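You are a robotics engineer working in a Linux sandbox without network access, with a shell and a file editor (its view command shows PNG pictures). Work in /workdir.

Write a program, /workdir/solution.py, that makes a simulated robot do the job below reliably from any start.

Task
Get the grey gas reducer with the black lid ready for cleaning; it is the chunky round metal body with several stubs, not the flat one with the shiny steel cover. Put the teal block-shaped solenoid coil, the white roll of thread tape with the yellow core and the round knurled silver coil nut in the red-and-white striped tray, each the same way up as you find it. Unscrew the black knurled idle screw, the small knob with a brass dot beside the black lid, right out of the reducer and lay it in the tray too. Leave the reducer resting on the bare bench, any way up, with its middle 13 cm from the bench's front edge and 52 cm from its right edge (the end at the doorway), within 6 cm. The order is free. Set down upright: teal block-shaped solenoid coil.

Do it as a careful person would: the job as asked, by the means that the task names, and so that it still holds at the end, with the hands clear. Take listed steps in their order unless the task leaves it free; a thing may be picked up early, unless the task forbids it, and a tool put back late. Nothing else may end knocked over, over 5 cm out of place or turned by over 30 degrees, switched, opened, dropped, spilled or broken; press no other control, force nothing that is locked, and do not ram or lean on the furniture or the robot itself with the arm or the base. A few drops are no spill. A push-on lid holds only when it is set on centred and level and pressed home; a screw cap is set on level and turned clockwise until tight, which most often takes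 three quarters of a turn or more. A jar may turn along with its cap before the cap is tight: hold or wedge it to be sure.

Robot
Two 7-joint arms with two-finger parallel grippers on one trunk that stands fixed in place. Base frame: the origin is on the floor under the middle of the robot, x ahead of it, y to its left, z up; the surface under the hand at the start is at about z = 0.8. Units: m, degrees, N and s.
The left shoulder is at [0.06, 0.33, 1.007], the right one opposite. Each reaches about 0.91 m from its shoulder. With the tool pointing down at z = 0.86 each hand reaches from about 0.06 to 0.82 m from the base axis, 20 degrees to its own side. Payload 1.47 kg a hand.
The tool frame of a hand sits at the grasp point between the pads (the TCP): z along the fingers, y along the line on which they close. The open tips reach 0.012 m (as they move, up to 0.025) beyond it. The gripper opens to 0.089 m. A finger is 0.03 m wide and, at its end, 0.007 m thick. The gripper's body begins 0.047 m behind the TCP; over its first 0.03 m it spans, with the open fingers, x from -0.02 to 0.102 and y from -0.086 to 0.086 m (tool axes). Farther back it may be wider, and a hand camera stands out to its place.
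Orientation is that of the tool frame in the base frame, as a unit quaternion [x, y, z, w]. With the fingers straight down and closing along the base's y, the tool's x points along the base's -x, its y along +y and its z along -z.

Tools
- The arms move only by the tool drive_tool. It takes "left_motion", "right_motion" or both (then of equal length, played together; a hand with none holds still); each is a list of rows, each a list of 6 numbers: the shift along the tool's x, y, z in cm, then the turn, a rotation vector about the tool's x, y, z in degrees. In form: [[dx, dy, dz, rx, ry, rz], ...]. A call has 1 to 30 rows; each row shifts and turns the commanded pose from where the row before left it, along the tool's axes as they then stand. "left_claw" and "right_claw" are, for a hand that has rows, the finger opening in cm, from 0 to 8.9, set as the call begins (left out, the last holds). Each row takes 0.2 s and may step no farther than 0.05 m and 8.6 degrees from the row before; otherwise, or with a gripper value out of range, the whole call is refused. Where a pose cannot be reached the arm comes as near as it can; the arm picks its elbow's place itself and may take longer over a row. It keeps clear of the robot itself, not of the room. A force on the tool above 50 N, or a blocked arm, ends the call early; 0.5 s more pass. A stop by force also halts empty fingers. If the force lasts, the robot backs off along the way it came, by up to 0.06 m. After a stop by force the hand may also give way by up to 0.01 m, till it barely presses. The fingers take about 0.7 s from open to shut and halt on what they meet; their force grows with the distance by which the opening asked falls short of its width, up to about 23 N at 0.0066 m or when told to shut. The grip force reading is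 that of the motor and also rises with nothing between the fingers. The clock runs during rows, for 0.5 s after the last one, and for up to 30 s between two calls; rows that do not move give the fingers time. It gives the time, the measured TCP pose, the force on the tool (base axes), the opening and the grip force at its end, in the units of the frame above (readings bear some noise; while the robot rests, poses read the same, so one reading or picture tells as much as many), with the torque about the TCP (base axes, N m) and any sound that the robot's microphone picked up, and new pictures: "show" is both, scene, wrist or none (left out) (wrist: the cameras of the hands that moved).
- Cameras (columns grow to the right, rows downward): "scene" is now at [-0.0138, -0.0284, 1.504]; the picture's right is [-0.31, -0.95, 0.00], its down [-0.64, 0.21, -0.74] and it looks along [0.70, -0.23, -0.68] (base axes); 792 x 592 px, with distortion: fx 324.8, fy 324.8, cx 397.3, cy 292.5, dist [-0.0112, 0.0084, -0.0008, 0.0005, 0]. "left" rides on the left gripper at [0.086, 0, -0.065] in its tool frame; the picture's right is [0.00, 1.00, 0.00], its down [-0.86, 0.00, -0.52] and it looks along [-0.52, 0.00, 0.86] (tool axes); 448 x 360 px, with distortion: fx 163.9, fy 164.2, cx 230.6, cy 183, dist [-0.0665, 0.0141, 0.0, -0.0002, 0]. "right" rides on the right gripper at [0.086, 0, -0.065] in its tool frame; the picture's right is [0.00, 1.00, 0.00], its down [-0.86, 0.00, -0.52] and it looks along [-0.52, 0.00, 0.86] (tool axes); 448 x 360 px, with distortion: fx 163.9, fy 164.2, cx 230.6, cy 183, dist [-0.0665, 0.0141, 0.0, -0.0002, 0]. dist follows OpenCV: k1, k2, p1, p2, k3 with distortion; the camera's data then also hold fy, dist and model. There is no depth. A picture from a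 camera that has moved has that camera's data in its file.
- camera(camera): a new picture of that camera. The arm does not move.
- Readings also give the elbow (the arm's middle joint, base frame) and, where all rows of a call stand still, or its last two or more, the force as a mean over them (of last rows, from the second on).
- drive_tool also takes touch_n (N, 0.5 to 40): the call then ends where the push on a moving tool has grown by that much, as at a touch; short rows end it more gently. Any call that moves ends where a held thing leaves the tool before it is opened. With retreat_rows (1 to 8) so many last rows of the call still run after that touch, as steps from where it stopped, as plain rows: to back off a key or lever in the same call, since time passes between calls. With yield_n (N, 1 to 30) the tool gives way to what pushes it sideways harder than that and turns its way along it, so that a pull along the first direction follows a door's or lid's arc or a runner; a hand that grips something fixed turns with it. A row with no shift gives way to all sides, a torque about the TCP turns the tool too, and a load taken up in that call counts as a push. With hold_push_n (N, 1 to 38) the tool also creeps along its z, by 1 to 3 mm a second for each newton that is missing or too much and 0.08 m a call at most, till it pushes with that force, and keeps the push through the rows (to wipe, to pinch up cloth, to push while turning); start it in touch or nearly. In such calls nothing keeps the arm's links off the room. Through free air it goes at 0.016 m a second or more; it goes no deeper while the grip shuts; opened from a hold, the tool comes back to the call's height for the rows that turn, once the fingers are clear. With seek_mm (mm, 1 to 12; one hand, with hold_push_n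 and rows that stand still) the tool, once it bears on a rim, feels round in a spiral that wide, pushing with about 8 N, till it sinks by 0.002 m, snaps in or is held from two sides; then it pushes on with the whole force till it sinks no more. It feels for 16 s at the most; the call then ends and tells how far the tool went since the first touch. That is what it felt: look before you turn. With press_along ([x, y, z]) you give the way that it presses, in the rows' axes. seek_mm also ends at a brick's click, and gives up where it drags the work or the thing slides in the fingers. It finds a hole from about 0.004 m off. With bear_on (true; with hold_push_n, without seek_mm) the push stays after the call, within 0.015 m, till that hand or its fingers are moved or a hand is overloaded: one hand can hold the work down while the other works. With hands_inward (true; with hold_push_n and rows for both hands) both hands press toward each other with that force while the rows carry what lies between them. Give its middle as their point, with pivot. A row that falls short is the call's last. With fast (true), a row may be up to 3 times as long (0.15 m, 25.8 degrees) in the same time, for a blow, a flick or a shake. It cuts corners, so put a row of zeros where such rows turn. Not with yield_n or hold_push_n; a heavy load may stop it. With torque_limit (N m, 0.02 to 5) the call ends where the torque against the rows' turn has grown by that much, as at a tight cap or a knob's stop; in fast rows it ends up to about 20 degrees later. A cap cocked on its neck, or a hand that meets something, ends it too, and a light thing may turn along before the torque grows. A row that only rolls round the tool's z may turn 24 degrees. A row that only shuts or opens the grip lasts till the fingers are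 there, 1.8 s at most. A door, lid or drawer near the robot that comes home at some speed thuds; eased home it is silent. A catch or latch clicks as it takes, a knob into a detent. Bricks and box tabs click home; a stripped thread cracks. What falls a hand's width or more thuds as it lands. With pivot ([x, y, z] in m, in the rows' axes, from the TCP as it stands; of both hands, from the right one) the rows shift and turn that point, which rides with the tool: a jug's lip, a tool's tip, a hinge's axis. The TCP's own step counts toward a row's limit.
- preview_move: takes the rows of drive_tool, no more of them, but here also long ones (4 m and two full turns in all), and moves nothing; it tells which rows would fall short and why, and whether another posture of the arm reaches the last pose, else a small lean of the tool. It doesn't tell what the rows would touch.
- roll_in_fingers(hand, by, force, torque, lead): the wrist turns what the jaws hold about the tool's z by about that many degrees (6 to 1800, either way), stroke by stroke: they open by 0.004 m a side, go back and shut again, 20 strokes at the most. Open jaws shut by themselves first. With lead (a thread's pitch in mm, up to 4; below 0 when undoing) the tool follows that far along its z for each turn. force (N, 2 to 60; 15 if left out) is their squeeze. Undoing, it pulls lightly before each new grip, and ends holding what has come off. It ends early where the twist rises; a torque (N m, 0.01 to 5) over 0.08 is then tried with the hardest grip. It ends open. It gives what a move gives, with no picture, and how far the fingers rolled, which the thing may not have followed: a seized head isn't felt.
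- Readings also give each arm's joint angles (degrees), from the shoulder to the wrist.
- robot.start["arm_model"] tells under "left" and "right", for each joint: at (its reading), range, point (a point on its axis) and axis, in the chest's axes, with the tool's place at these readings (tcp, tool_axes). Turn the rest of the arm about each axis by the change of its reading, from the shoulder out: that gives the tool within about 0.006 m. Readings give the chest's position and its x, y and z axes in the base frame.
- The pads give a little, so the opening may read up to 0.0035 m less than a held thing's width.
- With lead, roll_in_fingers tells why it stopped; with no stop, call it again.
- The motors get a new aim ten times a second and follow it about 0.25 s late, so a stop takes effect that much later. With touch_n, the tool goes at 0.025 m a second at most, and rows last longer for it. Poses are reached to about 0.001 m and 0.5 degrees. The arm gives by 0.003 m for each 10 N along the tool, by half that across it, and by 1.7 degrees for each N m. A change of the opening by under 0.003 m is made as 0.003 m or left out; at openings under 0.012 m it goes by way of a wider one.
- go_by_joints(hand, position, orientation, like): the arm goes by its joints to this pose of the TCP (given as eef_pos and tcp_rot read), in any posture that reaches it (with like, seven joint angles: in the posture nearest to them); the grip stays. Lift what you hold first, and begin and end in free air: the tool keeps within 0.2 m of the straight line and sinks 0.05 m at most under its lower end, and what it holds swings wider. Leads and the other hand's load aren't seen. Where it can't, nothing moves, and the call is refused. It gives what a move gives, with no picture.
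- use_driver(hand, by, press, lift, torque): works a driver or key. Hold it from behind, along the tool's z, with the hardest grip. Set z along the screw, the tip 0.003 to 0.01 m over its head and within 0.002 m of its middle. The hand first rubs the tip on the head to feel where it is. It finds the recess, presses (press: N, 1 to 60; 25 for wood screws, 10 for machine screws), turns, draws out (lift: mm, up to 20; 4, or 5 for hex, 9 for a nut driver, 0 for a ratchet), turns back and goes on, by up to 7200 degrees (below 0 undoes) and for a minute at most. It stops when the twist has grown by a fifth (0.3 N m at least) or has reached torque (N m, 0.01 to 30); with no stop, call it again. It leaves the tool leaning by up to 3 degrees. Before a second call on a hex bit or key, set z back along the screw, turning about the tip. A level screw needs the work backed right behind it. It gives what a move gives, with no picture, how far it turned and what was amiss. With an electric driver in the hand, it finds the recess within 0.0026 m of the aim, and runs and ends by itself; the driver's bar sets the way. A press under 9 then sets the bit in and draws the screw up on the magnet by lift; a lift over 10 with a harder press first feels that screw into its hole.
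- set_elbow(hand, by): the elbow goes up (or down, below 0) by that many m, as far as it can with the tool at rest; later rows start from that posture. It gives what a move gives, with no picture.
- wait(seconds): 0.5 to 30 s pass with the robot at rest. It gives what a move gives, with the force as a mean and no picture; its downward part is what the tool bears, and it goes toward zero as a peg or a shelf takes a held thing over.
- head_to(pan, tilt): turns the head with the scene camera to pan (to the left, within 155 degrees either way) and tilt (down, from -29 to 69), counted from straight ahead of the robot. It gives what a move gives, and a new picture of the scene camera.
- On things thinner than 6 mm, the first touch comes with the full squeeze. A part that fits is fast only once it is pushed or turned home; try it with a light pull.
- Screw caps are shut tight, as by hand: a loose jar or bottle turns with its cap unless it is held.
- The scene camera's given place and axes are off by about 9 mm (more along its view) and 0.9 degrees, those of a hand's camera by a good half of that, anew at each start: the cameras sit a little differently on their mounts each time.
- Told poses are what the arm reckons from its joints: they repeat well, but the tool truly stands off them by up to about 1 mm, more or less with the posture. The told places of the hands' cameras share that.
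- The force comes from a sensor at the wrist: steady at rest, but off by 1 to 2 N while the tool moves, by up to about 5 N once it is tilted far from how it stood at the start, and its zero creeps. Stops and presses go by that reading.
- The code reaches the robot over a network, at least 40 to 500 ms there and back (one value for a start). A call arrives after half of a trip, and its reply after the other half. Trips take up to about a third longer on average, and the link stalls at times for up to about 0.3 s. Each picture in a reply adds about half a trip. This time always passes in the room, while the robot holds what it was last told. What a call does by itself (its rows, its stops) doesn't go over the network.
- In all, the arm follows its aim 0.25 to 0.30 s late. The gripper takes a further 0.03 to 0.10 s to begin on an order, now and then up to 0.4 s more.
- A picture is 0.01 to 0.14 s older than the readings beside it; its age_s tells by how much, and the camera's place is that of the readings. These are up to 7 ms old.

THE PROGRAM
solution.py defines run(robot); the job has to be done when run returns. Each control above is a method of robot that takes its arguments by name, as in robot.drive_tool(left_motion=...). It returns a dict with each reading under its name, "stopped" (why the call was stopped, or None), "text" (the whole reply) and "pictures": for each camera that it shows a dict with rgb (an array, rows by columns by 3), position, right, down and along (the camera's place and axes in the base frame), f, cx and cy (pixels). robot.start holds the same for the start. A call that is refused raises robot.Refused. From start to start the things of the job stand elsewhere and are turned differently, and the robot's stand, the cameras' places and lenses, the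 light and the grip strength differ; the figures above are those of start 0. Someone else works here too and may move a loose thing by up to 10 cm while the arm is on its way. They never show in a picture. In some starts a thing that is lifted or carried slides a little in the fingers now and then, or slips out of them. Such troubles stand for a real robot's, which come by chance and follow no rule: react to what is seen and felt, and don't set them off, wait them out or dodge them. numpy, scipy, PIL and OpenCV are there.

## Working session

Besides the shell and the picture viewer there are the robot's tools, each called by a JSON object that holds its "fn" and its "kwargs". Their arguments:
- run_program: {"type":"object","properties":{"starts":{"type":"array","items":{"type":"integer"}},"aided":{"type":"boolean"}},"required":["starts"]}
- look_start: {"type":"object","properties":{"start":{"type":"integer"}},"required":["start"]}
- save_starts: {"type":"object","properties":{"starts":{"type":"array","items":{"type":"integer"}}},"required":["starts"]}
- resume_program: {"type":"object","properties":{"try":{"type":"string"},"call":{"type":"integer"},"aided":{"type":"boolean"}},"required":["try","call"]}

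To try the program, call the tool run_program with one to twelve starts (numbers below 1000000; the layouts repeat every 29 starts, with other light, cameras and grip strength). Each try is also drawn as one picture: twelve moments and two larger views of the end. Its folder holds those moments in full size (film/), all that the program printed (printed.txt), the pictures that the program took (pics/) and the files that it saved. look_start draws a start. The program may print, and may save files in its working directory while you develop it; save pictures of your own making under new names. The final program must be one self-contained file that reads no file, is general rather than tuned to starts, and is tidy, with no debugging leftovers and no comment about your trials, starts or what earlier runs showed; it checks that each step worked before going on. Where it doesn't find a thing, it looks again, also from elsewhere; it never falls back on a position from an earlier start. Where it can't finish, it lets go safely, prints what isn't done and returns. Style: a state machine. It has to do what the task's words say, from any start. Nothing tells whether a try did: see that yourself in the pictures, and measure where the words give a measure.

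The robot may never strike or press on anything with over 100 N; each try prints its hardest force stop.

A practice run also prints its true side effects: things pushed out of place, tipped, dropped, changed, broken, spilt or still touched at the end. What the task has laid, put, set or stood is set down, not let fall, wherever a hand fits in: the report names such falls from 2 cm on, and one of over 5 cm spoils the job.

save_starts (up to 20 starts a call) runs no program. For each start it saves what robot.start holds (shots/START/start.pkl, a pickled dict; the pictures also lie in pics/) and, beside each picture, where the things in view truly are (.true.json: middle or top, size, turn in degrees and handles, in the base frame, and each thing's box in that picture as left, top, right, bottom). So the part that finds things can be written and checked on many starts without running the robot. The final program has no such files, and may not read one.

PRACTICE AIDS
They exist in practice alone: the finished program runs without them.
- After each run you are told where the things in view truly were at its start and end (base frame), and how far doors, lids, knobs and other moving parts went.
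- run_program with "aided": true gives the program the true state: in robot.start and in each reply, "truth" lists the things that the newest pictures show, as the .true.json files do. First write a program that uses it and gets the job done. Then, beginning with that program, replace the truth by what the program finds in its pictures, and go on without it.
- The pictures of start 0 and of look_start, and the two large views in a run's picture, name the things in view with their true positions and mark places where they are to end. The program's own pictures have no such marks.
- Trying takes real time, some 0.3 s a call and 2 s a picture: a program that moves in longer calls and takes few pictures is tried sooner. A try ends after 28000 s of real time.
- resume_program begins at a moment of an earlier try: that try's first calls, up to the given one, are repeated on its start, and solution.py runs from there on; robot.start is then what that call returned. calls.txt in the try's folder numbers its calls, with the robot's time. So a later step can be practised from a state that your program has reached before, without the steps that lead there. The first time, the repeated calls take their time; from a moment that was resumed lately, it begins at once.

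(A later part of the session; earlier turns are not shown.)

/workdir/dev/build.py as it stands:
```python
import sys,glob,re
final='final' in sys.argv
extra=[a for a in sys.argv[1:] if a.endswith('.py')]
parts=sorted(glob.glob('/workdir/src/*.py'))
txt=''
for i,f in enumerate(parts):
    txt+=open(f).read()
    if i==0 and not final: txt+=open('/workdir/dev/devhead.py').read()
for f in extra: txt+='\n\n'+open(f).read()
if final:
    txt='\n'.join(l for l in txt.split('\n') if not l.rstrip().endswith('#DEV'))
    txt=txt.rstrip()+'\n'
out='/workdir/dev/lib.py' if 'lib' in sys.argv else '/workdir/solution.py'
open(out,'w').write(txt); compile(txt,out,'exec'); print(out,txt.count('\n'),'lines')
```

```bash
cd /workdir && python3 dev/build.py final && sed -n 1,520p solution.py
```

```text
/workdir/solution.py 1513 lines
"""Gets the gas reducer ready for cleaning: small parts and idle screw into the tray, reducer to its place."""
import itertools
from collections import Counter, namedtuple
from enum import Enum, auto

import cv2
import numpy as np
from scipy import ndimage
from scipy.optimize import least_squares
from scipy.spatial import cKDTree
from scipy.spatial.transform import Rotation

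BENCH_Z = 0.8
MAT_Z = BENCH_Z + 0.005
GOAL_FROM_CORNER = np.array([0.13, 0.52, 0.0])  # from the front edge, from the right edge
X, Y, Z = np.eye(3)
STILL = [0.0] * 6

Pose = namedtuple("Pose", "p R")


class Setback(Exception):
    """A step did not come out as planned."""


class NoWay(Setback):
    """No move was found that gets a hand to its aim; nothing has moved."""


# ---------------------------------------------------------------- geometry

def unit(v):
    v = np.asarray(v, float)
    return v / np.linalg.norm(v, axis=-1, keepdims=True)


def wrap(angle, period=360.0):
    return (angle + period / 2) % period - period / 2


def level(azimuth):
    """The level unit vector that points to this azimuth."""
    return np.array([np.cos(np.radians(azimuth)), np.sin(np.radians(azimuth)), 0.0])


def azimuth_of(v):
    return float(np.degrees(np.arctan2(v[1], v[0])))


def turn_about(axis, angle):
    x, y, z = axis
    k = np.array([[0, -z, y], [z, 0, -x], [-y, x, 0]])
    a = np.radians(angle)
    return np.eye(3) + np.sin(a) * k + (1 - np.cos(a)) * k @ k


def rz(angle):
    return turn_about(Z, angle)


def rotation_vector(R):
    return Rotation.from_matrix(R).as_rotvec(degrees=True)


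def frame(z, x):
    z = unit(z)
    x = unit(x - z * (z @ x))
    return np.column_stack([x, np.cross(z, x), z])


def downward(heading, tilt=0.0):
    """Fingers down, hand camera toward heading; a tilt lifts the camera and points the fingers that way."""
    t = np.radians(tilt)
    return frame(np.sin(t) * level(heading) - np.cos(t) * Z, level(heading))


def swing(z):
    """The shortest rotation that takes straight down to z."""
    axis = np.cross(-Z, z)
    if np.linalg.norm(axis) < 1e-6:
        return np.eye(3)
    return turn_about(unit(axis), np.degrees(np.arccos(np.clip(-z[2], -1, 1))))


def heading_of(R):
    return azimuth_of(swing(R[:, 2]).T @ R[:, 0])


def tilt_of(R):
    return float(np.degrees(np.arccos(np.clip(R[2, 2], -1, 1))))


def placed(points, pose):
    return points @ pose.R.T + pose.p


def compose(base, pose):
    return Pose(placed(pose.p, base), base.R @ pose.R)


def inverted(pose):
    return Pose(-pose.R.T @ pose.p, pose.R.T)


def relative(pose, base):
    return compose(inverted(base), pose)


def shifted(pose, by):
    return Pose(pose.p + by, pose.R)


def at_height(pose, z):
    return Pose(np.append(pose.p[:2], z), pose.R)


def backed(pose, distance):
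    return shifted(pose, -distance * pose.R[:, 2])


def gap(a, b):
    """Distance and angle between two poses."""
    return np.linalg.norm(a.p - b.p), np.linalg.norm(rotation_vector(a.R.T @ b.R))


def between(a, b, step, turn, yaw=None):
    """Poses on the straight way from a to b; yaw is the change of heading, by default the shortest."""
    start = heading_of(a.R)
    if yaw is None:
        yaw = wrap(heading_of(b.R) - start)
    lean = np.degrees(np.arccos(np.clip(a.R[:, 2] @ b.R[:, 2], -1, 1)))
    count = int(np.ceil(max(np.linalg.norm(b.p - a.p) / step, (abs(yaw) + 1.3 * lean) / turn, 1)))
    return [Pose(a.p + (b.p - a.p) * t,
                 swing(unit(a.R[:, 2] * (1 - t) + b.R[:, 2] * t)) @ downward(start + yaw * t))
            for t in np.arange(1, count + 1) / count]



# ---------------------------------------------------------------- the things

# A thing's frame has its origin in its middle; the screw's lies in its knob and the tray's in its foot. The x axis
# runs along the tray, toward the coil's terminals and toward the screw's tip.
# A part's step is the angle between the ways in which it can be gripped, its slot the place in the tray meant for it.
Part = namedtuple("Part", "width height step slot")
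PARTS = {"tape": Part(0.055, 0.016, 15, (0.002, 0.0)),
         "coil": Part(0.036, 0.039, 90, (-0.050, 0.0)),
         "nut": Part(0.020, 0.013, 15, (0.058, 0.022)),
         "screw": Part(0.0186, 0.0186, 90, (0.046, -0.016))}
ROUND_PARTS = ("tape", "nut")
KNOB_HALF, SCREW_TIP, THREAD_LENGTH, STROKE_LEAD = 0.007, 0.025, 0.011, 0.001 / 6
TRAY_FLOOR, TRAY_RIM = 0.002, 0.021
TRAY_INSIDE, TRAY_OUTSIDE = np.array([0.085, 0.044]), np.array([0.096, 0.056])  # half lengths

# The reducer has its z along the stubs and the screw, and its lid facing -y. It rests on the rim of its drum and
# two rear pins, which gives it this stance on a level top.
REDUCER_STANCE = Pose(0.052 * Z, turn_about(X, -61))
KNOB_TOP = np.array([0.0718, -0.0342, 0.0645])
DRUM_GRIP, DRUM_WIDTH = np.array([0.004, -0.026, 0.035]), 0.075
# Its cylinders in mm: the axis, the other two coordinates of the axis, the two ends, the radius.
REDUCER_CYLINDERS = [
    ("y", (3.5, -20.5), -48, 2, 69), ("y", (3.5, -20.5), 2, 6, 72), ("y", (3.5, -20.5), -58, -48, 66),
    ("y", (71.8, 18.5), -59, 4, 13.7), ("y", (71.8, 18.5), -63.5, -59, 7),
    ("z", (71.8, -34.2), 18, 64.5, 10), ("z", (3.5, -23), 45, 66, 12.5),
    ("z", (40.5, -23), 30, 53, 14), ("z", (40.5, -23), 53, 93, 7.8),
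    ("z", (-33.5, -23), 30, 53, 14), ("z", (-33.5, -23), 53, 93, 7.8),
    ("z", (-70, -26), 0, 55, 13), ("z", (-70, -26), 55, 94, 6),
    ("y", (32.3, 10.5), 6, 30, 8), ("y", (32.3, 10.5), 30, 63.5, 4),
    ("y", (-25, 10), 6, 30, 10), ("y", (-25, 10), 30, 62, 4),
] + [("y", 73.3 * level(bolt)[:2] + (3.5, -20.5), -55, 6, 5) for bolt in range(0, 360, 60)]


def cylinder_surface(radius, low, high, spacing=0.003):
    """Points on a cylinder round the z axis."""
    rings = [(radius, z) for z in np.linspace(low, high, int((high - low) / spacing) + 2)]
    rings += itertools.product(np.linspace(0, radius, int(radius / spacing) + 2)[:-1], (low, high))
    return np.array([r * level(azimuth) + z * Z for r, z in rings
                     for azimuth in np.linspace(0, 360, int(2 * np.pi * r / spacing) + 1, endpoint=False)])


def box_surface(low, high, spacing=0.003):
    axes = [np.linspace(a, b, int((b - a) / spacing) + 2) for a, b in zip(low, high)]
    grid = np.stack(np.meshgrid(*axes), -1).reshape(-1, 3)
    return grid[(np.isclose(grid, low) | np.isclose(grid, high)).any(1)]


def reducer_surface():
    points = []
    for axis, (a, b), low, high, radius in REDUCER_CYLINDERS:
        shell = cylinder_surface(radius, low, high, 4.0) + [a, b, 0]
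        points.append(shell[:, [0, 2, 1]] if axis == "y" else shell)
    return np.vstack(points) / 1000


def tray_surface():
    (a, b), (c, d) = TRAY_INSIDE, TRAY_OUTSIDE
    walls = [box_surface((a, -d, 0.0), (c, d, TRAY_RIM)), box_surface((-c, b, 0.0), (c, d, TRAY_RIM))]
    return np.vstack(walls + [wall * [-1, -1, 1] for wall in walls])


SURFACES = {
    "tape": cylinder_surface(0.0275, -0.008, 0.008),
    "nut": cylinder_surface(0.0105, -0.0065, 0.0065),
    "coil": np.vstack([box_surface((-0.020, -0.018, -0.0195), (0.020, 0.018, 0.0195)),
                       box_surface((0.020, -0.011, 0.007), (0.031, 0.011, 0.011))]),
    "screw": np.vstack([cylinder_surface(0.0093, -0.007, 0.007), cylinder_surface(0.0035, 0.007, 0.025)])[:, ::-1],
    "tray": tray_surface(),
    "reducer": reducer_surface(),
}
# What the hands keep away from, as seen from the bench's corner: the clutter at its back and the door post.
SURROUNDINGS = np.vstack([box_surface((0.66, 0.0, 0.0), (0.661, 1.0, 0.5), 0.02),
                          box_surface((0.45, -0.1, 0.0), (0.66, 0.0, 0.6), 0.02)])


def foot_of(name, pose):
    """The height of a thing's lowest point."""
    return placed(SURFACES[name], pose)[:, 2].min()


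def standing(name, R, point):
    """The pose of a thing that is turned by R and has its foot on the level of this point, its middle above it."""
    return Pose(point - foot_of(name, Pose(np.zeros(3), R)) * Z, R)


def as_spheres(points, every=3):
    return np.column_stack([points[::every], np.zeros(len(points[::every]))])


class Obstacles:
    """The surfaces of known things and further points, for keeping clear of them."""

    def __init__(self, poses, points=()):
        surfaces = [placed(SURFACES[name], pose) for name, pose in poses.items()]
        self.tree = cKDTree(np.vstack([*surfaces, *points, np.zeros(3)]))

    def clearance(self, spheres, poses):
        """The least distance of the spheres (x, y, z, radius) from any thing, over these poses."""
        centres = np.stack([placed(spheres[:, :3], pose) for pose in poses])
        return float((np.minimum(self.tree.query(centres, distance_upper_bound=0.1)[0], 0.1) - spheres[:, 3]).min())

# ---------------------------------------------------------------- the arms

CAMERA_PLACE = np.array([0.086, 0.0, -0.065])
CAMERA_AXIS = unit([-0.518, 0.0, 0.855])
WIDE_OPEN = 0.089


def fingertip(opening):
    """How far the tips reach beyond the TCP: the fingers swing forward as they shut."""
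    return np.sqrt(0.055 ** 2 - (opening / 2 - 0.009) ** 2) - 0.030


def hand_shape(opening):
    """Fingers, knuckles, body, camera and wrist as spheres (x, y, z, radius) in the tool frame."""
    half, tip = min(opening, WIDE_OPEN) / 2, fingertip(min(opening, WIDE_OPEN))
    spheres = [(x, side * (half + r), z, r) for x in (-0.011, 0.0, 0.011) for side in (-1, 1)
               for z, r in ((tip - 0.004, 0.004), (tip - 0.014, 0.005), (tip - 0.026, 0.007), (tip - 0.040, 0.009))]
    spheres += [(0.0, y, -0.067, 0.020) for y in np.linspace(-1, 1, 7) * (half + 0.026)]
    spheres += [(x, y, -0.062, 0.015) for x in (0.035, 0.06, 0.087) for y in (-0.012, 0.012)]
    spheres += [(x, y, -0.087, 0.012) for x in (-0.032, 0.032) for y in np.linspace(-0.05, 0.05, 6)]
    spheres += [(0.0, y, -0.125, 0.045) for y in (-0.025, 0.025)]
    spheres += [(0.0, 0.0, z, 0.048) for z in (-0.17, -0.21, -0.25)]
    return np.array(spheres)


def looking_at(target, eye, heading):
    """The tool pose whose camera is at eye and looks at target."""
    R = frame(np.asarray(target) - eye, level(heading)) @ frame(CAMERA_AXIS, level(0)).T
    return Pose(np.asarray(eye) - R @ CAMERA_PLACE, R)


class Link:
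    """The robot together with its newest readings."""

    def __init__(self, robot):
        self.robot = robot
        self.reading = robot.start

    def call(self, control, **arguments):
        try:
            self.reading = getattr(self.robot, control)(**arguments)
        except self.robot.Refused as refusal:
            raise Setback(f"{control} was refused: {refusal}") from refusal
        return self.reading

    @property
    def has_dropped(self):
        return "left the tool" in (self.reading.get("stopped") or "")


class Arm:
    """One arm: its kinematics, its moves and its camera."""

    def __init__(self, link, name):
        self.link, self.name = link, name
        self.side = 1 if name == "left" else -1
        start = link.robot.start
        model = start["arm_model"][name]
        axes, chest = np.array(start["chest axes"]).T, np.array(start["chest position"])
        self.zero = np.array(model["at"], float)
        self.limits = np.array(model["range"], float)
        self.points = np.array(model["point"]) @ axes.T + chest
        self.axes = unit(np.array(model["axis"]) @ axes.T)
        self.tool = Pose(axes @ model["tcp"] + chest, axes @ np.array(model["tool_axes"]).T)
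        self.shoulder = self.points[0]
        self.ready = Pose(self.shoulder + 0.45 * level(-25 * self.side) + 0.06 * Z, downward(-25 * self.side))
        self.rest = Pose(self.shoulder + 0.45 * level(35 * self.side) + 0.09 * Z, downward(35 * self.side))
        self.camera_error = None

    # readings

    def read(self, key):
        return np.array(self.link.reading[f"{self.name}_{key}"], float)

    @property
    def pose(self):
        return Pose(self.read("eef_pos"), Rotation.from_quat(self.read("tcp_rot")).as_matrix())

    @property
    def joints(self):
        return self.read("joint angles")

    @property
    def opening(self):
        return float(self.read("opening"))

    @property
    def force(self):
        return self.read("mean force" if f"{self.name}_mean force" in self.link.reading else "force")

    def look(self, load=None):
        """A new picture of the hand's camera; load is the surface of a held thing, in the tool frame."""
        picture = self.link.robot.camera(camera=self.name)["pictures"][self.name]
        pieces = hand_outline(self.opening) + ([] if load is None else [load])
        return View(picture, [placed(piece, self.pose) for piece in pieces], self.camera_error)

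    # kinematics

    def forward(self, joints):
        R, shift, points, axes = np.eye(3), np.zeros(3), [], []
        for axis, point, angle in zip(self.axes, self.points, joints - self.zero):
            points.append(R @ point + shift)
            axes.append(R @ axis)
            turn = turn_about(axis, angle)
            shift = shift + R @ (point - turn @ point)
            R = R @ turn
        return Pose(R @ self.tool.p + shift, R @ self.tool.R), np.array(points), np.array(axes)

    def inverse(self, pose, joints, rounds=30):
        """Joint angles near the given ones that reach the pose clear of all limits, or None."""
        low, high = self.limits[:, 0] + 5, self.limits[:, 1] - 5
        low[3], high[3] = 33, 168  # the elbow neither stretched nor folded shut
        for _ in range(rounds):
            now, points, axes = self.forward(joints)
            error = np.concatenate([pose.p - now.p, 0.25 * np.radians(rotation_vector(pose.R @ now.R.T))])
            if np.linalg.norm(error) < 5e-4:
                return joints
            jacobian = np.vstack([np.cross(axes, now.p - points).T, 0.25 * axes.T])
            for _ in range(3):
                step = np.degrees(jacobian.T @ np.linalg.solve(jacobian @ jacobian.T + 2e-4 * np.eye(6), error))
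                blocked = ((joints <= low) & (step < 0)) | ((joints >= high) & (step > 0))
                if not blocked.any():
                    break
                jacobian[:, blocked] = 0
            joints = np.clip(joints + step * min(1, 20 / max(abs(step).max(), 1e-9)), low, high)
        return None

    def bearing(self, pose):
        """The azimuth of the wrist as seen from the shoulder."""
        return azimuth_of(backed(pose, 0.25).p - self.shoulder)

    def posture(self, pose):
        """An elbow-up posture for the pose, or None."""
        bearing = self.bearing(pose)
        roll = np.clip(wrap(8 + self.side * (heading_of(pose.R) - bearing)), -160, 160)
        joints = self.inverse(pose, np.array([-self.side * bearing, 20, 0, 105, 0, 60, roll]))
        return None if joints is None or joints[5] < -20 or abs(joints[2]) > 100 else joints

    def winding(self, pose, joints):
        """The heading of the pose, counted on through full turns as the last joint is."""
        expected = self.bearing(pose) + self.side * (joints[6] - 8)
        return expected + wrap(heading_of(pose.R) - expected)

    def follows(self, poses, joints):
        """The posture after following these poses from the given one, or None if one is out of reach."""
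        for pose in poses:
            if joints is not None:
                joints = self.inverse(pose, joints, rounds=15)
        return joints

    # moves

    def rows(self, rows, opening=None, **options):
        """Plays rows; returns why they were stopped, or None."""
        options[f"{self.name}_motion"] = rows
        if opening is not None:
            options[f"{self.name}_claw"] = round(100 * min(opening, WIDE_OPEN), 2)
        return self.link.call("drive_tool", **options)["stopped"]

    def play(self, poses, opening=None, **options):
        """Goes through the poses, one a row; returns why it was stopped, or None."""
        (p, R), rows = self.pose, []
        for pose in poses:
            shift = np.round(100 * R.T @ (pose.p - p), 2)
            turn = np.round(rotation_vector(R.T @ pose.R), 2)
            rows.append([*shift.tolist(), *turn.tolist()])
            p, R = p + R @ shift / 100, R @ Rotation.from_rotvec(turn, degrees=True).as_matrix()
        for first in range(0, len(rows), 30):
            stopped = self.rows(rows[first:first + 30], opening, **options)
            if stopped:
                return stopped
        return None

    def go(self, goal, step=0.04, turn=7.0, yaw=None, opening=None):
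        """A straight move through free air."""
        self.arrive(between(self.pose, goal, step, turn, yaw), opening)

    def arrive(self, poses, opening=None):
        stopped = self.play(poses, opening)
        distance, angle = gap(self.pose, poses[-1])
        if stopped or distance > 0.008 or angle > 4:
            raise Setback(stopped or f"the {self.name} hand fell short of its aim")

    def feel(self, goal, force=2.5):
        """Creeps toward the goal; returns whether something was touched on the way."""
        return bool(self.play(between(self.pose, goal, 0.003, 2.0), touch_n=force))

    def grip(self, opening):
        self.rows([STILL] * 5, opening)
        return self.opening

    def within_reach(self, pose):
        """The pose, drawn in toward the shoulder as far as it takes to reach it."""
        inward = -level(azimuth_of(pose.p - self.shoulder))
        drawn = (shifted(pose, distance * inward) for distance in np.arange(0.0, 0.3, 0.04))
        return next((near for near in drawn if self.posture(near) is not None), pose)

    def route(self, goal, obstacles, shape):
        """The lowest way to the goal that the arm can follow with room to spare round the hand."""
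        here, joints = self.pose, self.posture(goal)
        if joints is None:
            raise NoWay(f"the {self.name} hand cannot reach its aim")
        yaw = self.winding(goal, joints) - self.winding(here, self.joints)
        wanted = min(0.035, obstacles.clearance(shape, [here, goal]) - 0.002)
        ways = []
        for rise in (None, 0.0, 0.04, 0.08, 0.13, 0.19):
            if rise is None:
                way = between(here, goal, 0.035, 7.0, yaw)
            else:
                height = max(here.p[2], goal.p[2]) + rise
                leave, reach = (self.within_reach(at_height(pose, height)) for pose in (here, goal))
                way = (between(here, leave, 0.03, 7.0) + [leave] + between(leave, reach, 0.035, 7.0, yaw)
                       + [reach] + between(reach, goal, 0.03, 7.0))
            ways.append((obstacles.clearance(shape, way), way))
            if ways[-1][0] >= wanted and self.follows(way[1::2], self.joints) is not None:
                return way
        for room, way in sorted(ways, key=lambda option: -option[0]):
            if room > 0.004 and self.follows(way[1::2], self.joints) is not None:
                return way
        raise NoWay(f"the {self.name} hand has no free way to its aim")

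    def travel(self, goal, obstacles, opening=None, load=None):
        """Goes to a pose in free air, round the things that are known; load is the surface of a held thing."""
        shape = hand_shape(max(self.opening, opening or 0.0))
        if load is not None:
            return self.arrive(self.route(goal, obstacles, np.vstack([shape, as_spheres(load)])))
        if self.is_wound():
            self.unwind(obstacles)
        try:
            way = self.route(goal, obstacles, shape)
        except NoWay:
            if self.posture(goal) is None:
                raise
            self.unwind(obstacles)
            way = self.route(goal, obstacles, shape)
        return self.arrive(way, opening)

    def jump(self, goal):
        """Goes by the joints from one pose high above the bench to another, ending with the elbow up."""
        joints = self.posture(goal)
        if joints is None:
            raise NoWay(f"the {self.name} hand cannot reach its aim")
        stopped = self.link.call("go_by_joints", hand=self.name, position=goal.p.tolist(), like=joints.tolist(),
                                 orientation=Rotation.from_matrix(goal.R).as_quat().tolist())["stopped"]
        if stopped:
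            raise Setback(stopped)

    def is_wound(self):
        """Whether the shoulder has wound itself toward its limits, or the wrist has flipped over."""
        joints = self.joints
        return abs(joints[[0, 2, 4]]).max() > 100 or joints[5] < -10

    def unwind(self, obstacles):
        """Takes the empty hand up and back, and from there to the ready posture."""
        try:
            way = self.route(self.ready, obstacles, hand_shape(self.opening))
        except NoWay:
            way = between(self.pose, self.within_reach(at_height(self.pose, self.ready.p[2])), 0.03, 7.0)
        self.play(way)
        if self.pose.p[2] < self.ready.p[2] - 0.06:
            raise Setback(f"the {self.name} hand did not get clear of the bench")
        self.jump(self.ready)

    def park(self, obstacles):
        if gap(self.pose, self.rest)[0] > 0.02:
            self.travel(self.rest, obstacles)

# ---------------------------------------------------------------- pictures

def hand_outline(opening):
    """The corners of the convex pieces of the gripper that its own camera sees, in the tool frame."""
    half, tip = min(opening, WIDE_OPEN) / 2, fingertip(min(opening, WIDE_OPEN))
    pieces = []
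    for side in (-1, 1):
        for corners in (((half - 0.001, tip + 0.001), (half + 0.009, tip + 0.001), (half - 0.002, tip - 0.045),
                         (half + 0.016, tip - 0.045)),
                        ((half - 0.002, tip - 0.039), (half + 0.019, tip - 0.039), (0.008, -0.066),
                         (half + 0.036, -0.066))):
            pieces.append(np.array([(x, side * y, z) for x in (-0.017, 0.017) for y, z in corners]))
    return pieces + [np.array(list(itertools.product((-0.037, 0.037), (-0.07, 0.07), (-0.048, -0.075))))]
```

```bash
cd /workdir && sed -n 520,1060p solution.py
```

```text
class View:
    """A picture with the camera that took it; hidden lists convex things (as points) that block its sight."""

    def __init__(self, picture, hidden, error=None):
        self.rgb = np.ascontiguousarray(picture["rgb"], np.uint8)
        self.K = np.array([[picture["f"], 0, picture["cx"]],
                           [0, picture.get("fy", picture["f"]), picture["cy"]], [0, 0, 1]], float)
        self.dist = np.array(picture.get("dist", np.zeros(5)), float)
        u, _, vt = np.linalg.svd(np.column_stack([picture["right"], picture["down"], picture["along"]]))
        self.told = Pose(np.array(picture["position"], float), u @ vt)
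        red, green, blue = np.moveaxis(cv2.GaussianBlur(np.float32(self.rgb), (0, 0), 0.6) + 8, -1, 0)
        self.tones = np.log(np.dstack([(red + green + blue) / 3, (red + green) / (2 * blue), red / green]))
        self.hidden = hidden
        self.correct(np.zeros(6) if error is None else error)

    def correct(self, error):
        """Applies the camera's mounting error: a shift and a rotation vector in its own axes."""
        self.p, self.R = compose(self.told, Pose(error[:3], Rotation.from_rotvec(error[3:]).as_matrix()))
        self.free = np.zeros(self.rgb.shape[:2], np.float32)
        self.free[2:-2, 2:-2] = 1
        for points in self.hidden:
            cv2.fillConvexPoly(self.free, cv2.convexHull(self.project(points).astype(np.int32)), 0)

    def sample(self, points):
        """The tones (light, yellow, red) at a table of points, and whether each of them is in sight."""
        pixels = np.float32(self.project(points))
        return (cv2.remap(self.tones, pixels, None, cv2.INTER_LINEAR),
                cv2.remap(self.free, pixels, None, cv2.INTER_LINEAR))

    def project(self, points):
        q = (points - self.p) @ self.R
        depth = np.maximum(q[..., 2], 1e-3)
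        x, y = np.clip(q[..., 0] / depth, -3, 3), np.clip(q[..., 1] / depth, -3, 3)
        k1, k2, p1, p2 = self.dist[:4]
        r2 = x * x + y * y
        gain = 1 + k1 * r2 + k2 * r2 * r2
        u = x * gain + 2 * p1 * x * y + p2 * (r2 + 2 * x * x)
        v = y * gain + p1 * (r2 + 2 * y * y) + 2 * p2 * x * y
        return np.stack([u * self.K[0, 0] + self.K[0, 2], v * self.K[1, 1] + self.K[1, 2]], -1)

    def directions(self, pixels):
        """The lines of sight through these pixels, in the camera's axes."""
        flat = cv2.undistortPointsIter(np.asarray(pixels, float).reshape(-1, 1, 2), self.K, self.dist, None, None,
                                       (cv2.TERM_CRITERIA_COUNT, 20, 0)).reshape(-1, 2)
        return np.column_stack([flat, np.ones(len(flat))])


def matched_directions(views):
    """For each pair of views, the lines of sight to the details that both show."""
    sift, details = cv2.SIFT_create(1200, contrastThreshold=0.012), []
    for view in views:
        grey = cv2.cvtColor(view.rgb, cv2.COLOR_RGB2GRAY)
        grey = np.uint8(255 * np.clip(grey / np.percentile(grey, 99.5), 0, 1) ** 0.6)
        points, descriptors = sift.detectAndCompute(grey, cv2.erode(np.uint8(view.free), np.ones((21, 21))))
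        if len(points) >= 10:
            pixels = np.array([point.pt for point in points]) - 0.25  # SIFT's places are a quarter pixel off
            details.append((view.told, view.directions(pixels), descriptors))
    for (a, rays_a, of_a), (b, rays_b, of_b) in itertools.combinations(details, 2):
        pairs = np.array([(best.queryIdx, best.trainIdx) for best, second in cv2.BFMatcher().knnMatch(of_a, of_b, 2)
                          if best.distance < 0.72 * second.distance])
        if len(pairs) and np.linalg.norm(a.p - b.p) > 0.02:
            yield a, b, rays_a[pairs[:, 0]], rays_b[pairs[:, 1]]


def mounting_error(views):
    """How a hand's camera really sits: the correction that makes the lines of sight to common details meet."""
    matches, scale = list(matched_directions(views)), np.repeat([0.005, 0.01], 3)

    def misses(x):
        mount = Pose(x[:3] * scale[0], Rotation.from_rotvec(x[3:] * scale[3]).as_matrix())
        pixels = [0.3 * x]
        for a, b, rays_a, rays_b in matches:
            a, b = compose(a, mount), compose(b, mount)
            normal_a, normal_b = np.cross(b.p - a.p, rays_a @ a.R.T), np.cross(b.p - a.p, rays_b @ b.R.T)
            slope = np.hypot(*(np.linalg.norm((n @ c.R)[:, :2], axis=1) for n, c in ((normal_b, a), (normal_a, b))))
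            pixels.append((normal_a * (rays_b @ b.R.T)).sum(1) / slope * views[0].K[0, 0])
        return np.concatenate(pixels)

    x = np.zeros(6)
    for tolerance in (2.0, 0.6, 0.3):
        x = least_squares(misses, x, loss="cauchy", f_scale=tolerance).x
    if (abs(misses(x)) < 0.7).sum() < 100:
        raise Setback("too few details were seen twice to calibrate the camera")
    return x * scale


# ---------------------------------------------------------------- matching edges

# A thing is known by its edges. Each sample of an edge has a point, the direction out of its face, the face's normal,
# the change of tones to expect (as weights), and whether it only shows where the face is on the thing's outline.
Edges = namedtuple("Edges", "points outward facing contrast outline")
LIGHT, YELLOW, RED = np.eye(3)


def edge_samples(points, outward, facing, contrast, outline):
    count = len(points)
    vectors = (np.broadcast_to(vector, (count, 3)) for vector in (outward, facing, contrast))
    return Edges(np.asarray(points) / 1000, *vectors, np.full(count, outline))


def circle(centre, facing, radius, contrast, count=20, outline=False):
    """The edge of a round face; sizes in mm."""
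    axes, angles = frame(facing, Y if abs(facing[0]) > 0.9 else X), np.arange(count) * 2 * np.pi / count
    outward = np.outer(np.cos(angles), axes[:, 0]) + np.outer(np.sin(angles), axes[:, 1])
    return edge_samples(np.array(centre) + radius * outward, outward, facing, contrast, outline)


def line(start, end, outward, facing, contrast, count, outline=False):
    return edge_samples(np.linspace(start, end, count), outward, facing, contrast, outline)


def rectangle(centre, u, v, contrast, count, outline=False):
    """The edge of the face that spans centre ± u ± v; sizes in mm."""
    centre, facing = np.array(centre, float), unit(np.cross(u, v))
    return joined(*(line(centre + out - 0.8 * along, centre + out + 0.8 * along, unit(out), facing, contrast, count,
                         outline) for out, along in ((u, v), (-u, v), (v, u), (-v, u))))


def joined(*edges):
    return Edges(*(np.concatenate(column) for column in zip(*edges)))


def silhouette(top, foot):
    """The outline of an upright thing, from the edges of its top and of its underside."""
    return joined(top, foot._replace(outward=foot.facing, facing=foot.outward))


def evidence(edges, poses, views, spread=0.0):
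    """For each pose, how many samples of the edges show in the views, and how many are in sight."""
    turns = np.array([pose.R.T for pose in poses])
    points = edges.points @ turns + np.array([pose.p for pose in poses])[:, None]
    outward, facing = edges.outward @ turns, edges.facing @ turns
    shown = in_sight = 0.0
    for view in views:
        distance = np.linalg.norm(view.p - points, axis=-1, keepdims=True)
        toward = (view.p - points) / distance
        frontal, sideways = (facing * toward).sum(-1, keepdims=True), (outward * toward).sum(-1, keepdims=True)
        across = (frontal * outward - sideways * facing) / np.hypot(frontal, sideways)
        reach = across * np.maximum(spread, 1.2 * distance / view.K[0, 0])
        (inside, free_inside), (outside, free_outside) = view.sample(points - reach), view.sample(points + reach)
        weight = np.where(edges.outline[:, None], np.clip(0.5 - 8 * sideways, 0, 1) * np.clip(0.5 + 8 * frontal, 0, 1),
                          np.clip(3 * frontal - 0.3, 0, 1))[..., 0] * free_inside * free_outside
        shown = shown + (weight * np.tanh(((inside - outside) * edges.contrast).sum(-1))).sum(1)
        in_sight = in_sight + weight.sum(1)
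    return shown, in_sight


def agreement(edges, poses, views, spread=0.0):
    """For each pose, how well the edges show in the views: 1 for all of them clearly, 0 for chance."""
    shown, in_sight = evidence(edges, poses, views, spread)
    return shown / (in_sight + 0.1 * len(edges.points))


def refine(edges, pose, views, freedom, spread=0.0):
    """Climbs to the best agreement nearby. freedom names what may change: x, y, z, and a, b, c for turns about them."""
    size = np.sqrt(((edges.points - edges.points.mean(0)) ** 2).sum(1).mean())
    pivot = edges.points.mean(0)
    axes = np.eye(6)[["xyzabc".index(letter) for letter in freedom]]
    pairs = [a + sign * b for a, b in itertools.combinations(axes, 2) for sign in (-1, 1)]
    moves = np.vstack([axes, *pairs])
    moves = np.vstack([np.zeros(6), moves, -moves])
    step = max(spread, 0.001)
    for _ in range(60):
        turned = Rotation.from_rotvec(moves[:, 3:] * step / size).as_matrix() @ pose.R
        poses = [Pose(pose.p + step * move[:3] + (pose.R - R) @ pivot, R) for move, R in zip(moves, turned)]
        scores = agreement(edges, poses, views, spread)
        best = int(np.argmax(scores))
        pose = poses[best]
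        if best == 0:
            step /= 2
            if step < max(spread / 3, 0.00012):
                break
    return pose, float(scores[best])


def scan(edges, views, low, high, height, spread, count=10):
    """The best few places between the corners low and high for edges that lie flat at this height."""
    cell = 0.7 * spread
    margin = int(abs(edges.points[:, :2]).max() / cell) + 3
    xs, ys = (np.arange(a - margin * cell, b + margin * cell, cell) for a, b in zip(low, high))
    grid = np.stack([*np.meshgrid(xs, ys, indexing="ij"), np.full((len(xs), len(ys)), height)], -1)
    samples = [view.sample(grid) for view in views]
    seen = sum(free for _, free in samples)
    tones = sum(tones * free[..., None] for tones, free in samples) / np.maximum(seen, 1e-3)[..., None]
    tones[seen < 0.9] = np.nan

    def window(offset):
        i, j = margin + np.round(offset[:2] / cell).astype(int)
        return tones[i:i + len(xs) - 2 * margin, j:j + len(ys) - 2 * margin]

    score = sum(np.nan_to_num(np.tanh((window(point - spread * out) - window(point + spread * out)) @ contrast))
                for point, out, contrast in zip(edges.points, edges.outward, np.float32(edges.contrast)))
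    peaks = np.argwhere((score == ndimage.maximum_filter(score, 7)) & (score > 0.15 * len(edges.points)))
    peaks = peaks[np.argsort(-score[tuple(peaks.T)])[:count]] + margin
    return [np.array([xs[i], ys[j], height]) for i, j in peaks]



# ---------------------------------------------------------------- finding the things

# A look of a thing: its edges; a mark on it, and the flat blob as which the mark shows from above; how roughly
# (m) the blob is looked for; the attitudes that the thing may lie in and the step (degrees) in which they are turned;
# what a fit may change; the least agreement that counts as seen.
Look = namedtuple("Look", "edges mark blob spread attitudes step freedom least")
UPRIGHT = [np.eye(3)]


def blob(radius, contrast):
    return circle((0, 0, 0), Z, radius, contrast)


def dark_cylinder(radius, half):
    return silhouette(*(circle(half * end, end, radius, -3 * LIGHT, 24, outline=True) for end in (Z, -Z)))


def tape_look():
    edges = joined(circle(8 * Z, Z, 18.5, 3 * YELLOW, 32), circle(8 * Z, Z, 13.3, -2 * LIGHT, 12),
                   circle(8 * Z, Z, 28, 2 * LIGHT, 24, outline=True))
    return Look(edges, 0.008 * Z, blob(18, 3 * YELLOW), 0.004, UPRIGHT + [turn_about(X, 35)], 30, "xyzab", 0.5)


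def coil_looks():
    x, y, z = 19.4 * X, 17.6 * Y, 18.6 * Z
    faces = [rectangle(sign * centre, sign * u, v, -3 * RED, 4, outline=True)
             for centre, u, v in ((z, x, y), (x, y, z), (y, z, x)) for sign in (-1, 1)]
    terminals = [rectangle((26.6, side * 8, 10), 4.1 * X, 3.1 * Y, LIGHT + YELLOW, 2) for side in (-1, 1)]
    edges = joined(circle(20 * Z, Z, 12, 3 * RED, 24), circle(20 * Z, Z, 5.3, -2 * LIGHT, 16), *faces, *terminals)
    tipped = [turn_about(X, 90), turn_about(X, -90), turn_about(Y, -90), turn_about(Y, 69)]
    return [Look(edges, 0.02 * Z, blob(12, 3 * RED), 0.003, UPRIGHT, 10, "xyzabc", 0.45),
            Look(edges, np.zeros(3), blob(21, -2 * RED), 0.006, tipped, 15, "xyzabc", 0.45)]


def nut_looks():
    """Light on a dark ground, where the middle circle speaks against a spanner's ring, or dark in the tray."""
    top = 6.5 * Z
    hole = circle(top, Z, 3.7, -3 * LIGHT)
    light = joined(hole, circle(top, Z, 7.2, 1.5 * LIGHT, 10), circle(top, Z, 11, 3 * LIGHT, 24))
    dark = joined(hole, dark_cylinder(11, 6.5))
    return [Look(light, top / 1000, light, 0.002, UPRIGHT, 360, "xyz", 0.5),
            Look(dark, np.zeros(3), blob(11, -3 * LIGHT), 0.004, UPRIGHT, 360, "xyz", 0.45)]


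def screw_look(knob):
    edges = joined(rectangle((0, 0, 0), 7.5 * X, 9.3 * Y, knob, 5), rectangle(18.3 * X, 6.3 * X, 3.3 * Y, 4 * YELLOW, 7))
    return Look(edges, 0.0183 * X, blob(4, 4 * YELLOW), 0.003, UPRIGHT, 15, "xyzc", 0.4)


def tray_look():
    edges = silhouette(rectangle(21 * Z, 99 * X, 55.6 * Y, 1.5 * (LIGHT + RED), 24, outline=True),
                       rectangle(0 * Z, -96 * X, 53 * Y, 1.5 * (LIGHT + RED), 24, outline=True))
    return Look(edges, 0.01 * Z, blob(80, LIGHT), 0.032, UPRIGHT, 10, "xyzc", 0.46)


def reducer_look():
    plug = np.array([71.5, -61.4, 20.8])
    bores = [joined(circle(centre, Z, inner, -2 * LIGHT, 12), circle(centre, Z, outer, 2 * LIGHT, 12, outline=True))
             for centre, inner, outer in (((41.1, -22.1, 93.9), 3.8, 8.0), ((-32.3, -22.3, 94.9), 3.4, 7.7),
                                          ((3.8, -21.5, 68.0), 7.9, 14.4))]
    bolts = [circle(centre, -Y, 3.7, 2 * LIGHT, 6)
             for centre in ((75.6, -54.4, -18.4), (40.4, -53.9, 44.9), (-31.9, -54.0, 45.6))]
    edges = joined(*bores, *bolts, circle(plug, -Y, 8, 2 * YELLOW + LIGHT))
    rolled = [turn_about(Y, roll) @ REDUCER_STANCE.R for roll in (0, -4, 4)]  # one pin may stand on the mat
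    return Look(edges, plug / 1000, blob(7, 2 * YELLOW + LIGHT), 0.003, rolled, 3, "xyzabc", 0.43)


LOOKS = {"tray": [tray_look()], "reducer": [reducer_look()], "tape": [tape_look()], "coil": coil_looks(),
         "nut": nut_looks(), "screw": [screw_look(-3 * LIGHT), screw_look(3 * LIGHT)]}
KNOB, TRAY = dark_cylinder(9.0, 6.5), LOOKS["tray"][0].edges
BENCH_END = line(0 * X, 300 * X, -Y, Z, -LIGHT, 40)


def settled(name, pose):
    """The pose without a slight lean that is only noise, and not sunk into the bench."""
    if tilt_of(pose.R) < 12:
        yaw = azimuth_of(pose.R[:, 0])
        pose = Pose(pose.p, rz(yaw % 180 if name == "tray" else yaw))
    return pose if name == "reducer" else shifted(pose, max(BENCH_Z - foot_of(name, pose), 0.0) * Z)


def best_fit(name, starts, views, others):
    """Fits the starts (look, pose, spread); of those that show well enough, rest on something and lie in no other
    thing, the one of which most shows."""
    solids = Obstacles({other: pose for other, pose in others.items() if name != other and "tray" not in (name, other)})
    best, most = None, 0.0
    for look, pose, spread in starts:
        freedom = [way for way in look.freedom if len(views) > 1 or way in "xyc"]  # one view tells no height
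        while spread > 0.0015:
            pose, spread = refine(look.edges, pose, views, freedom, spread)[0], spread / 2.5
        pose, score = refine(look.edges, pose, views, freedom)
        shown = evidence(look.edges, [pose], views)[0][0]
        if (score > look.least and shown > most and -0.008 < foot_of(name, pose) - BENCH_Z < 0.03
                and solids.clearance(np.zeros((1, 4)), [pose]) > 0.009):
            best, most = pose, shown
    return None if best is None else settled(name, best)


def track(name, pose, views, others, strictness):
    """Where a thing is if it is still about at this pose, else None."""
    looks = [look._replace(least=strictness * look.least) for look in LOOKS[name]]
    return best_fit(name, [(look, pose, 0.003) for look in looks], views, others)


def search(name, views, low, high, others):
    """Where a thing is between the corners low and high, or None."""
    starts = []
    for look in LOOKS[name]:
        guesses = []
        for attitude in look.attitudes:
            height = placed(look.mark, standing(name, attitude, (BENCH_Z + 0.003) * Z))[2]
            turns = [rz(yaw) @ attitude for yaw in range(0, 360, look.step)]
            for mark in scan(look.blob, views, low, high, height, look.spread):
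                poses = [Pose(mark - R @ look.mark, R) for R in turns]
                scores = agreement(look.edges, poses, views, look.spread)
                peaks = np.flatnonzero(scores >= np.maximum(np.roll(scores, 1), np.roll(scores, -1)))
                guesses += [(scores[peak], poses[peak]) for peak in peaks]
        guesses.sort(key=lambda guess: -guess[0])
        starts += [(look, pose, look.spread) for _, pose in guesses[:6 + 2 * len(look.attitudes)]]
    return best_fit(name, starts, views, others)


def shows(edges, pose, view, spread):
    """Whether these edges are at this pose, give or take the spread."""
    return agreement(edges, [pose], [view], spread)[0] > 0.3


def find_corner(views, low, high):
    """The bench's front right corner, with x along its right edge, or None. That edge is dark against the floor; the
    front edge is the line square to it across which the tones change most, whichever way."""
    fits = [refine(BENCH_END, Pose(point, np.eye(3)), views, "yc", 0.005)
            for point in scan(BENCH_END, views, low, high, BENCH_Z, 0.008)]
    end, score = max(fits, key=lambda fit: fit[1], default=(None, 0.0))
    if score < 0.3:
        return None
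    inward = end.R[:, 0]
    corners = end.p + np.outer(np.arange(low[0], high[0], 0.002) - end.p[0], inward)
    lines = corners[:, None] + np.outer(np.arange(0.01, 0.6, 0.004), end.R[:, 1])
    shown = in_sight = 0.0
    for view in views:
        (inside, free_inside), (outside, free_outside) = (view.sample(lines + by * inward) for by in (0.005, -0.005))
        change = ndimage.uniform_filter1d((inside - outside) * (free_inside * free_outside)[..., None], 15, axis=1)
        shown = shown + np.tanh(np.linalg.norm(change * (2, 8, 8), axis=-1)).sum(1)
        in_sight = in_sight + (free_inside * free_outside).sum(1)
    scores = shown / (in_sight + lines.shape[1])
    return Pose(corners[np.argmax(scores)], end.R) if scores.max() > 0.5 else None


# ---------------------------------------------------------------- planning

Grasp = namedtuple("Grasp", "arm pose width opening loose")  # loose: good only for moving the part as it lies
# A thing in the fingers: its surface in the tool frame, the tool's pose in the frame of the thing as it will rest,
# and, after a loose grasp, the attitude in which it is to be set down again.
Hold = namedtuple("Hold", "name width load tool lying", defaults=[None])
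GRASP_PLAY, TIGHT_PLAY, RELEASE_PLAY, KNOB_PLAY = 0.020, 0.008, 0.007, 0.013  # the fingers' gap beyond a thing's width
# By how much of its top a tall part is taken: as a rule, where the tray's wall is in the way, and to stand it up.
GRIP_BAND, NARROW_BAND, WIDE_BAND = 0.020, 0.011, 0.032
HOVER = 0.075
KNOB_DEPTH = 0.017  # from the TCP to the top of the knob while it is screwed in


def is_upright(pose):
    return tilt_of(pose.R) < 1


def in_tray(pose, tray):
    return bool((abs(relative(pose, tray).p[:2]) < TRAY_INSIDE).all())


def hold_of(name, pose, tool, width, loose=False):
    load = placed(SURFACES[name], relative(pose, tool))
    return Hold(name, width, load, relative(tool, pose), pose.R if loose else None)


def drawn_screw(width):
    """The screw as it comes out of the reducer. It is laid down tip first, leaning, and sinks onto its side."""
    middle = KNOB_DEPTH - THREAD_LENGTH + KNOB_HALF
    load = placed(SURFACES["screw"], Pose(middle * Z, turn_about(Y, -90)))
    tip = Pose(SCREW_TIP * X + (0.002 - PARTS["screw"].height / 2) * Z, downward(0, 40))
    return Hold("screw", width, load, backed(tip, middle + SCREW_TIP))


def knob_grip(reducer):
    """The tool pose from which a stroke begins; the fingers pass the next stub at both ends of it."""
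    return compose(reducer, Pose(KNOB_TOP + KNOB_DEPTH * Z, downward(0) @ rz(50)))


def drum_grip(reducer):
    return compose(reducer, Pose(DRUM_GRIP, downward(0)))


def above_bench(hand, pose):
    body = hand[hand[:, 2] < -0.04]
    return (placed(body[:, :3], pose)[:, 2] - body[:, 3]).min() > MAT_Z + 0.005


def shuts_freely(tool, width, play, obstacles):
    """Whether nothing else would get between the fingers along with the part."""
    return all(obstacles.clearance(hand_shape(width + share * play), [tool]) > 0 for share in (0.0, 0.5))


def seated(name, pose, R, up, band, play):
    """Grasps (tool pose, width, by how much the pads reach past the middle) turned by R that take a part by a band at
    its top; up points to that top. They go as deep as the ground allows, both here and where it is set down."""
    points = SURFACES[name] @ pose.R.T
    across, heights = points @ R[:, 1], points @ up
    width = np.ptp(across)
    middle = up * (heights.max() - min(band, np.ptp(heights)) / 2) + R[:, 1] * (across.min() + across.max()) / 2
    aside = np.linspace(-0.011, 0.011, 23)
    depth = np.full(len(aside), 0.013)
    for top, deepest in ((Z, np.inf), (up, band / 2)):
        slope, height = top @ R, ((middle - points) @ top).max()
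        corners = 0.015 * abs(slope[0]) + aside * slope[0] + ((width + play) / 2 + 0.007) * abs(slope[1])
        depth = np.minimum(depth, (min(height - 0.002, deepest) - corners) / -slope[2])
    reach = np.minimum(depth, 0.015 - abs(aside))
    for i in {int(np.argmax(reach - 0.01 * abs(aside))), 0, 3, len(aside) - 4, len(aside) - 1}:
        if reach[i] > 0.002:
            tool = Pose(pose.p + middle - R @ [aside[i], 0, fingertip(width) - depth[i]], R)
            yield tool, width, reach[i] - 0.1 * abs(aside[i])


def part_grasps(name, pose, loose, arms, obstacles):
    """The grasps that have room round a part, the best first."""
    axes, options = np.eye(3) if loose else pose.R, []
    as_it_is, tall = loose or is_upright(pose), PARTS[name].height > GRIP_BAND
    bands = (GRIP_BAND, NARROW_BAND if as_it_is else WIDE_BAND) if tall else (GRIP_BAND,)
    for heading, tilt in itertools.product(range(0, 360, 15 if loose else PARTS[name].step),
                                           (0, 15, 30, 45) if as_it_is else range(-20, 75, 10)):
        R = axes @ downward(heading, tilt)
        lean, seats = 180 - tilt_of(R), []
        for band, play in itertools.product(bands, (GRASP_PLAY, TIGHT_PLAY)) if lean < 75 else ():
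            for tool, width, reach in seated(name, pose, R, axes[:, 2], band, play):
                hand = hand_shape(width + play)
                room = obstacles.clearance(hand, [backed(tool, back) for back in (0.0, 0.012, 0.025, 0.05, HOVER)])
                if room > 0.001 and above_bench(hand, tool) and shuts_freely(tool, width, play, obstacles):
                    cost = 2 * (width - play - band) - min(room, 0.025) - 2 * min(reach, 0.006)
                    seats.append((cost + 0.0002 * (abs(tilt) + lean), tool, width, play))
        for arm in arms if seats else ():
            cost, tool, width, play = min(seats, key=lambda seat: seat[0])
            twist = abs(wrap(heading_of(R) - arm.bearing(tool)))
            if twist < 160:
                cost += 0.00005 * twist + 0.012 * (arm.side > 0)
                options.append((cost, Grasp(arm, tool, width, width + play, loose)))
    return [grasp for _, grasp in sorted(options, key=lambda option: option[0])]


def places(name, ground, wanted, limits, attitudes, obstacles, margin=0.003):
    """Poses with a margin round a thing on the level of ground, within limits of it and near wanted; each with a cost."""
    steps = np.arange(-40, 41) * max(0.004, margin / 3)
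    grid = np.add(wanted, np.stack(np.meshgrid(steps, steps), -1).reshape(-1, 2))
    grid = grid[(abs(grid) <= limits).all(1)]
    body, found, points = as_spheres(SURFACES[name]), [], 0
    resting = [standing(name, ground.R @ attitude, np.zeros(3)) for attitude in attitudes]
    for offset in grid[np.argsort(np.linalg.norm(grid - wanted, axis=1))]:
        poses = [shifted(pose, placed(np.append(offset, 0), ground)) for pose in resting]
        rooms = [obstacles.clearance(body, [pose]) for pose in (poses[:1] if name in ROUND_PARTS else poses)]
        found += [(pose, 0.15 * np.linalg.norm(offset - wanted) - min(room, 0.005))
                  for pose, room in zip(poses, itertools.cycle(rooms)) if room > margin]
        points += max(rooms) > margin
        if points == 24:
            break
    return found


def tray_places(name, tray, obstacles):
    part, turns = PARTS[name], range(0, 360, PARTS[name].step)
    return places(name, shifted(tray, TRAY_FLOOR * Z), part.slot, TRAY_INSIDE - part.width / 2,
                  [rz(turn) for turn in turns], obstacles)


def reducer_places(goal, obstacles):
    attitudes = [rz(turn) @ REDUCER_STANCE.R for turn in (198, 183, 213)]
    return places("reducer", goal, (0, 0), (0.025, 0.036), attitudes, obstacles)


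def spare_places(name, lying, corner, obstacles):
    """Places along the front of the bench where a part has room to be taken anew, upright or lying as given."""
    attitudes = [rz(turn) @ (np.eye(3) if lying is None else lying) for turn in range(0, 360, 30)]
    strip = compose(corner, Pose(np.array([0.15, 0.33, 0.0]), np.eye(3)))
    return places(name, strip, (0.0, 0.15), (0.05, 0.26), attitudes, obstacles, 0.05)


def carry_way(arm, start, joints, release, hold, obstacles):
    """The lowest clear way from start to a pose above the release, or None."""
    end = arm.posture(release)
    if end is None:
        return None
    if hold.name == "reducer":
        step, turn, lowest = 0.012, 3.0, 0.015
    else:  # so high that a part that has slid to the fingers' ends still passes the tray's rim
        step, turn, lowest = 0.02, 5.0, TRAY_RIM - 0.007 + min(PARTS[hold.name].height, GRIP_BAND)
    straight = [start] + between(start, release, step, turn, arm.winding(release, end) - arm.winding(start, joints))
    feet = np.array([placed(hold.load, pose)[:, 2].min() for pose in straight]) - MAT_Z
    sinking = np.clip(1 - np.arange(len(straight)) / max(len(straight) / 2, 4), 0, 1)
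    shape = np.vstack([hand_shape(hold.width), as_spheres(hold.load)])
    for lift in np.arange(lowest, 0.12, 0.008):
        rises = lift + max(feet[0] - lift, 0) * sinking - feet
        way = [shifted(pose, rise * Z) for pose, rise in zip(straight, rises)]
        if obstacles.clearance(shape, way[:1]) < 0.001 and lift > lowest + 0.02:
            return None
        if obstacles.clearance(shape, way[:3]) > 0.002 and obstacles.clearance(shape, way[3:] or way) > 0.007:
            way = between(start, way[0], step / 2.5, turn) + way
            return None if arm.follows(way[::2] + [release], joints) is None else way
    return None


def plan_carry(arm, start, joints, hold, targets, obstacles):
    """The pose at which the held thing rests at the best of the targets and the way there, or None."""
    hand, options = hand_shape(hold.width + RELEASE_PLAY), []
    for target, cost in targets:
        release = compose(target, hold.tool)
        heading = heading_of(release.R)
        room = obstacles.clearance(hand, [release, shifted(release, 0.02 * Z)])
        if room > 0 and abs(wrap(heading - arm.bearing(release))) < 160 and above_bench(hand, release):
            turn = abs(wrap(heading - heading_of(start.R)))
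            stretch = max(release.R[:, 2] @ level(arm.bearing(release)), 0)  # a straight wrist tends to flip over
            awkward = 0 if hold.name == "reducer" else 0.00001 * turn + 0.01 * stretch
            options.append((cost - min(room, 0.008) + awkward, release))
    tried = Counter()
    for _, release in sorted(options, key=lambda option: option[0]):
        heading = round(heading_of(release.R))
        tried[heading] += 1
        way = carry_way(arm, start, joints, release, hold, obstacles) if tried[heading] <= 2 else None
        if way:
            return release, way
    return None


def plan_grasp(name, pose, loose, arms, targets, obstacles):
    """The best grasp from which the part can be taken to one of the targets, or None."""
    for grasp in part_grasps(name, pose, loose, arms, obstacles)[:40]:
        joints = grasp.arm.follows([grasp.pose], grasp.arm.posture(backed(grasp.pose, HOVER)))
        hold = hold_of(name, pose, grasp.pose, grasp.width)
        if joints is not None and plan_carry(grasp.arm, grasp.pose, joints, hold, targets, obstacles):
            return grasp
    return None


# ---------------------------------------------------------------- the job

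class State(Enum):
```

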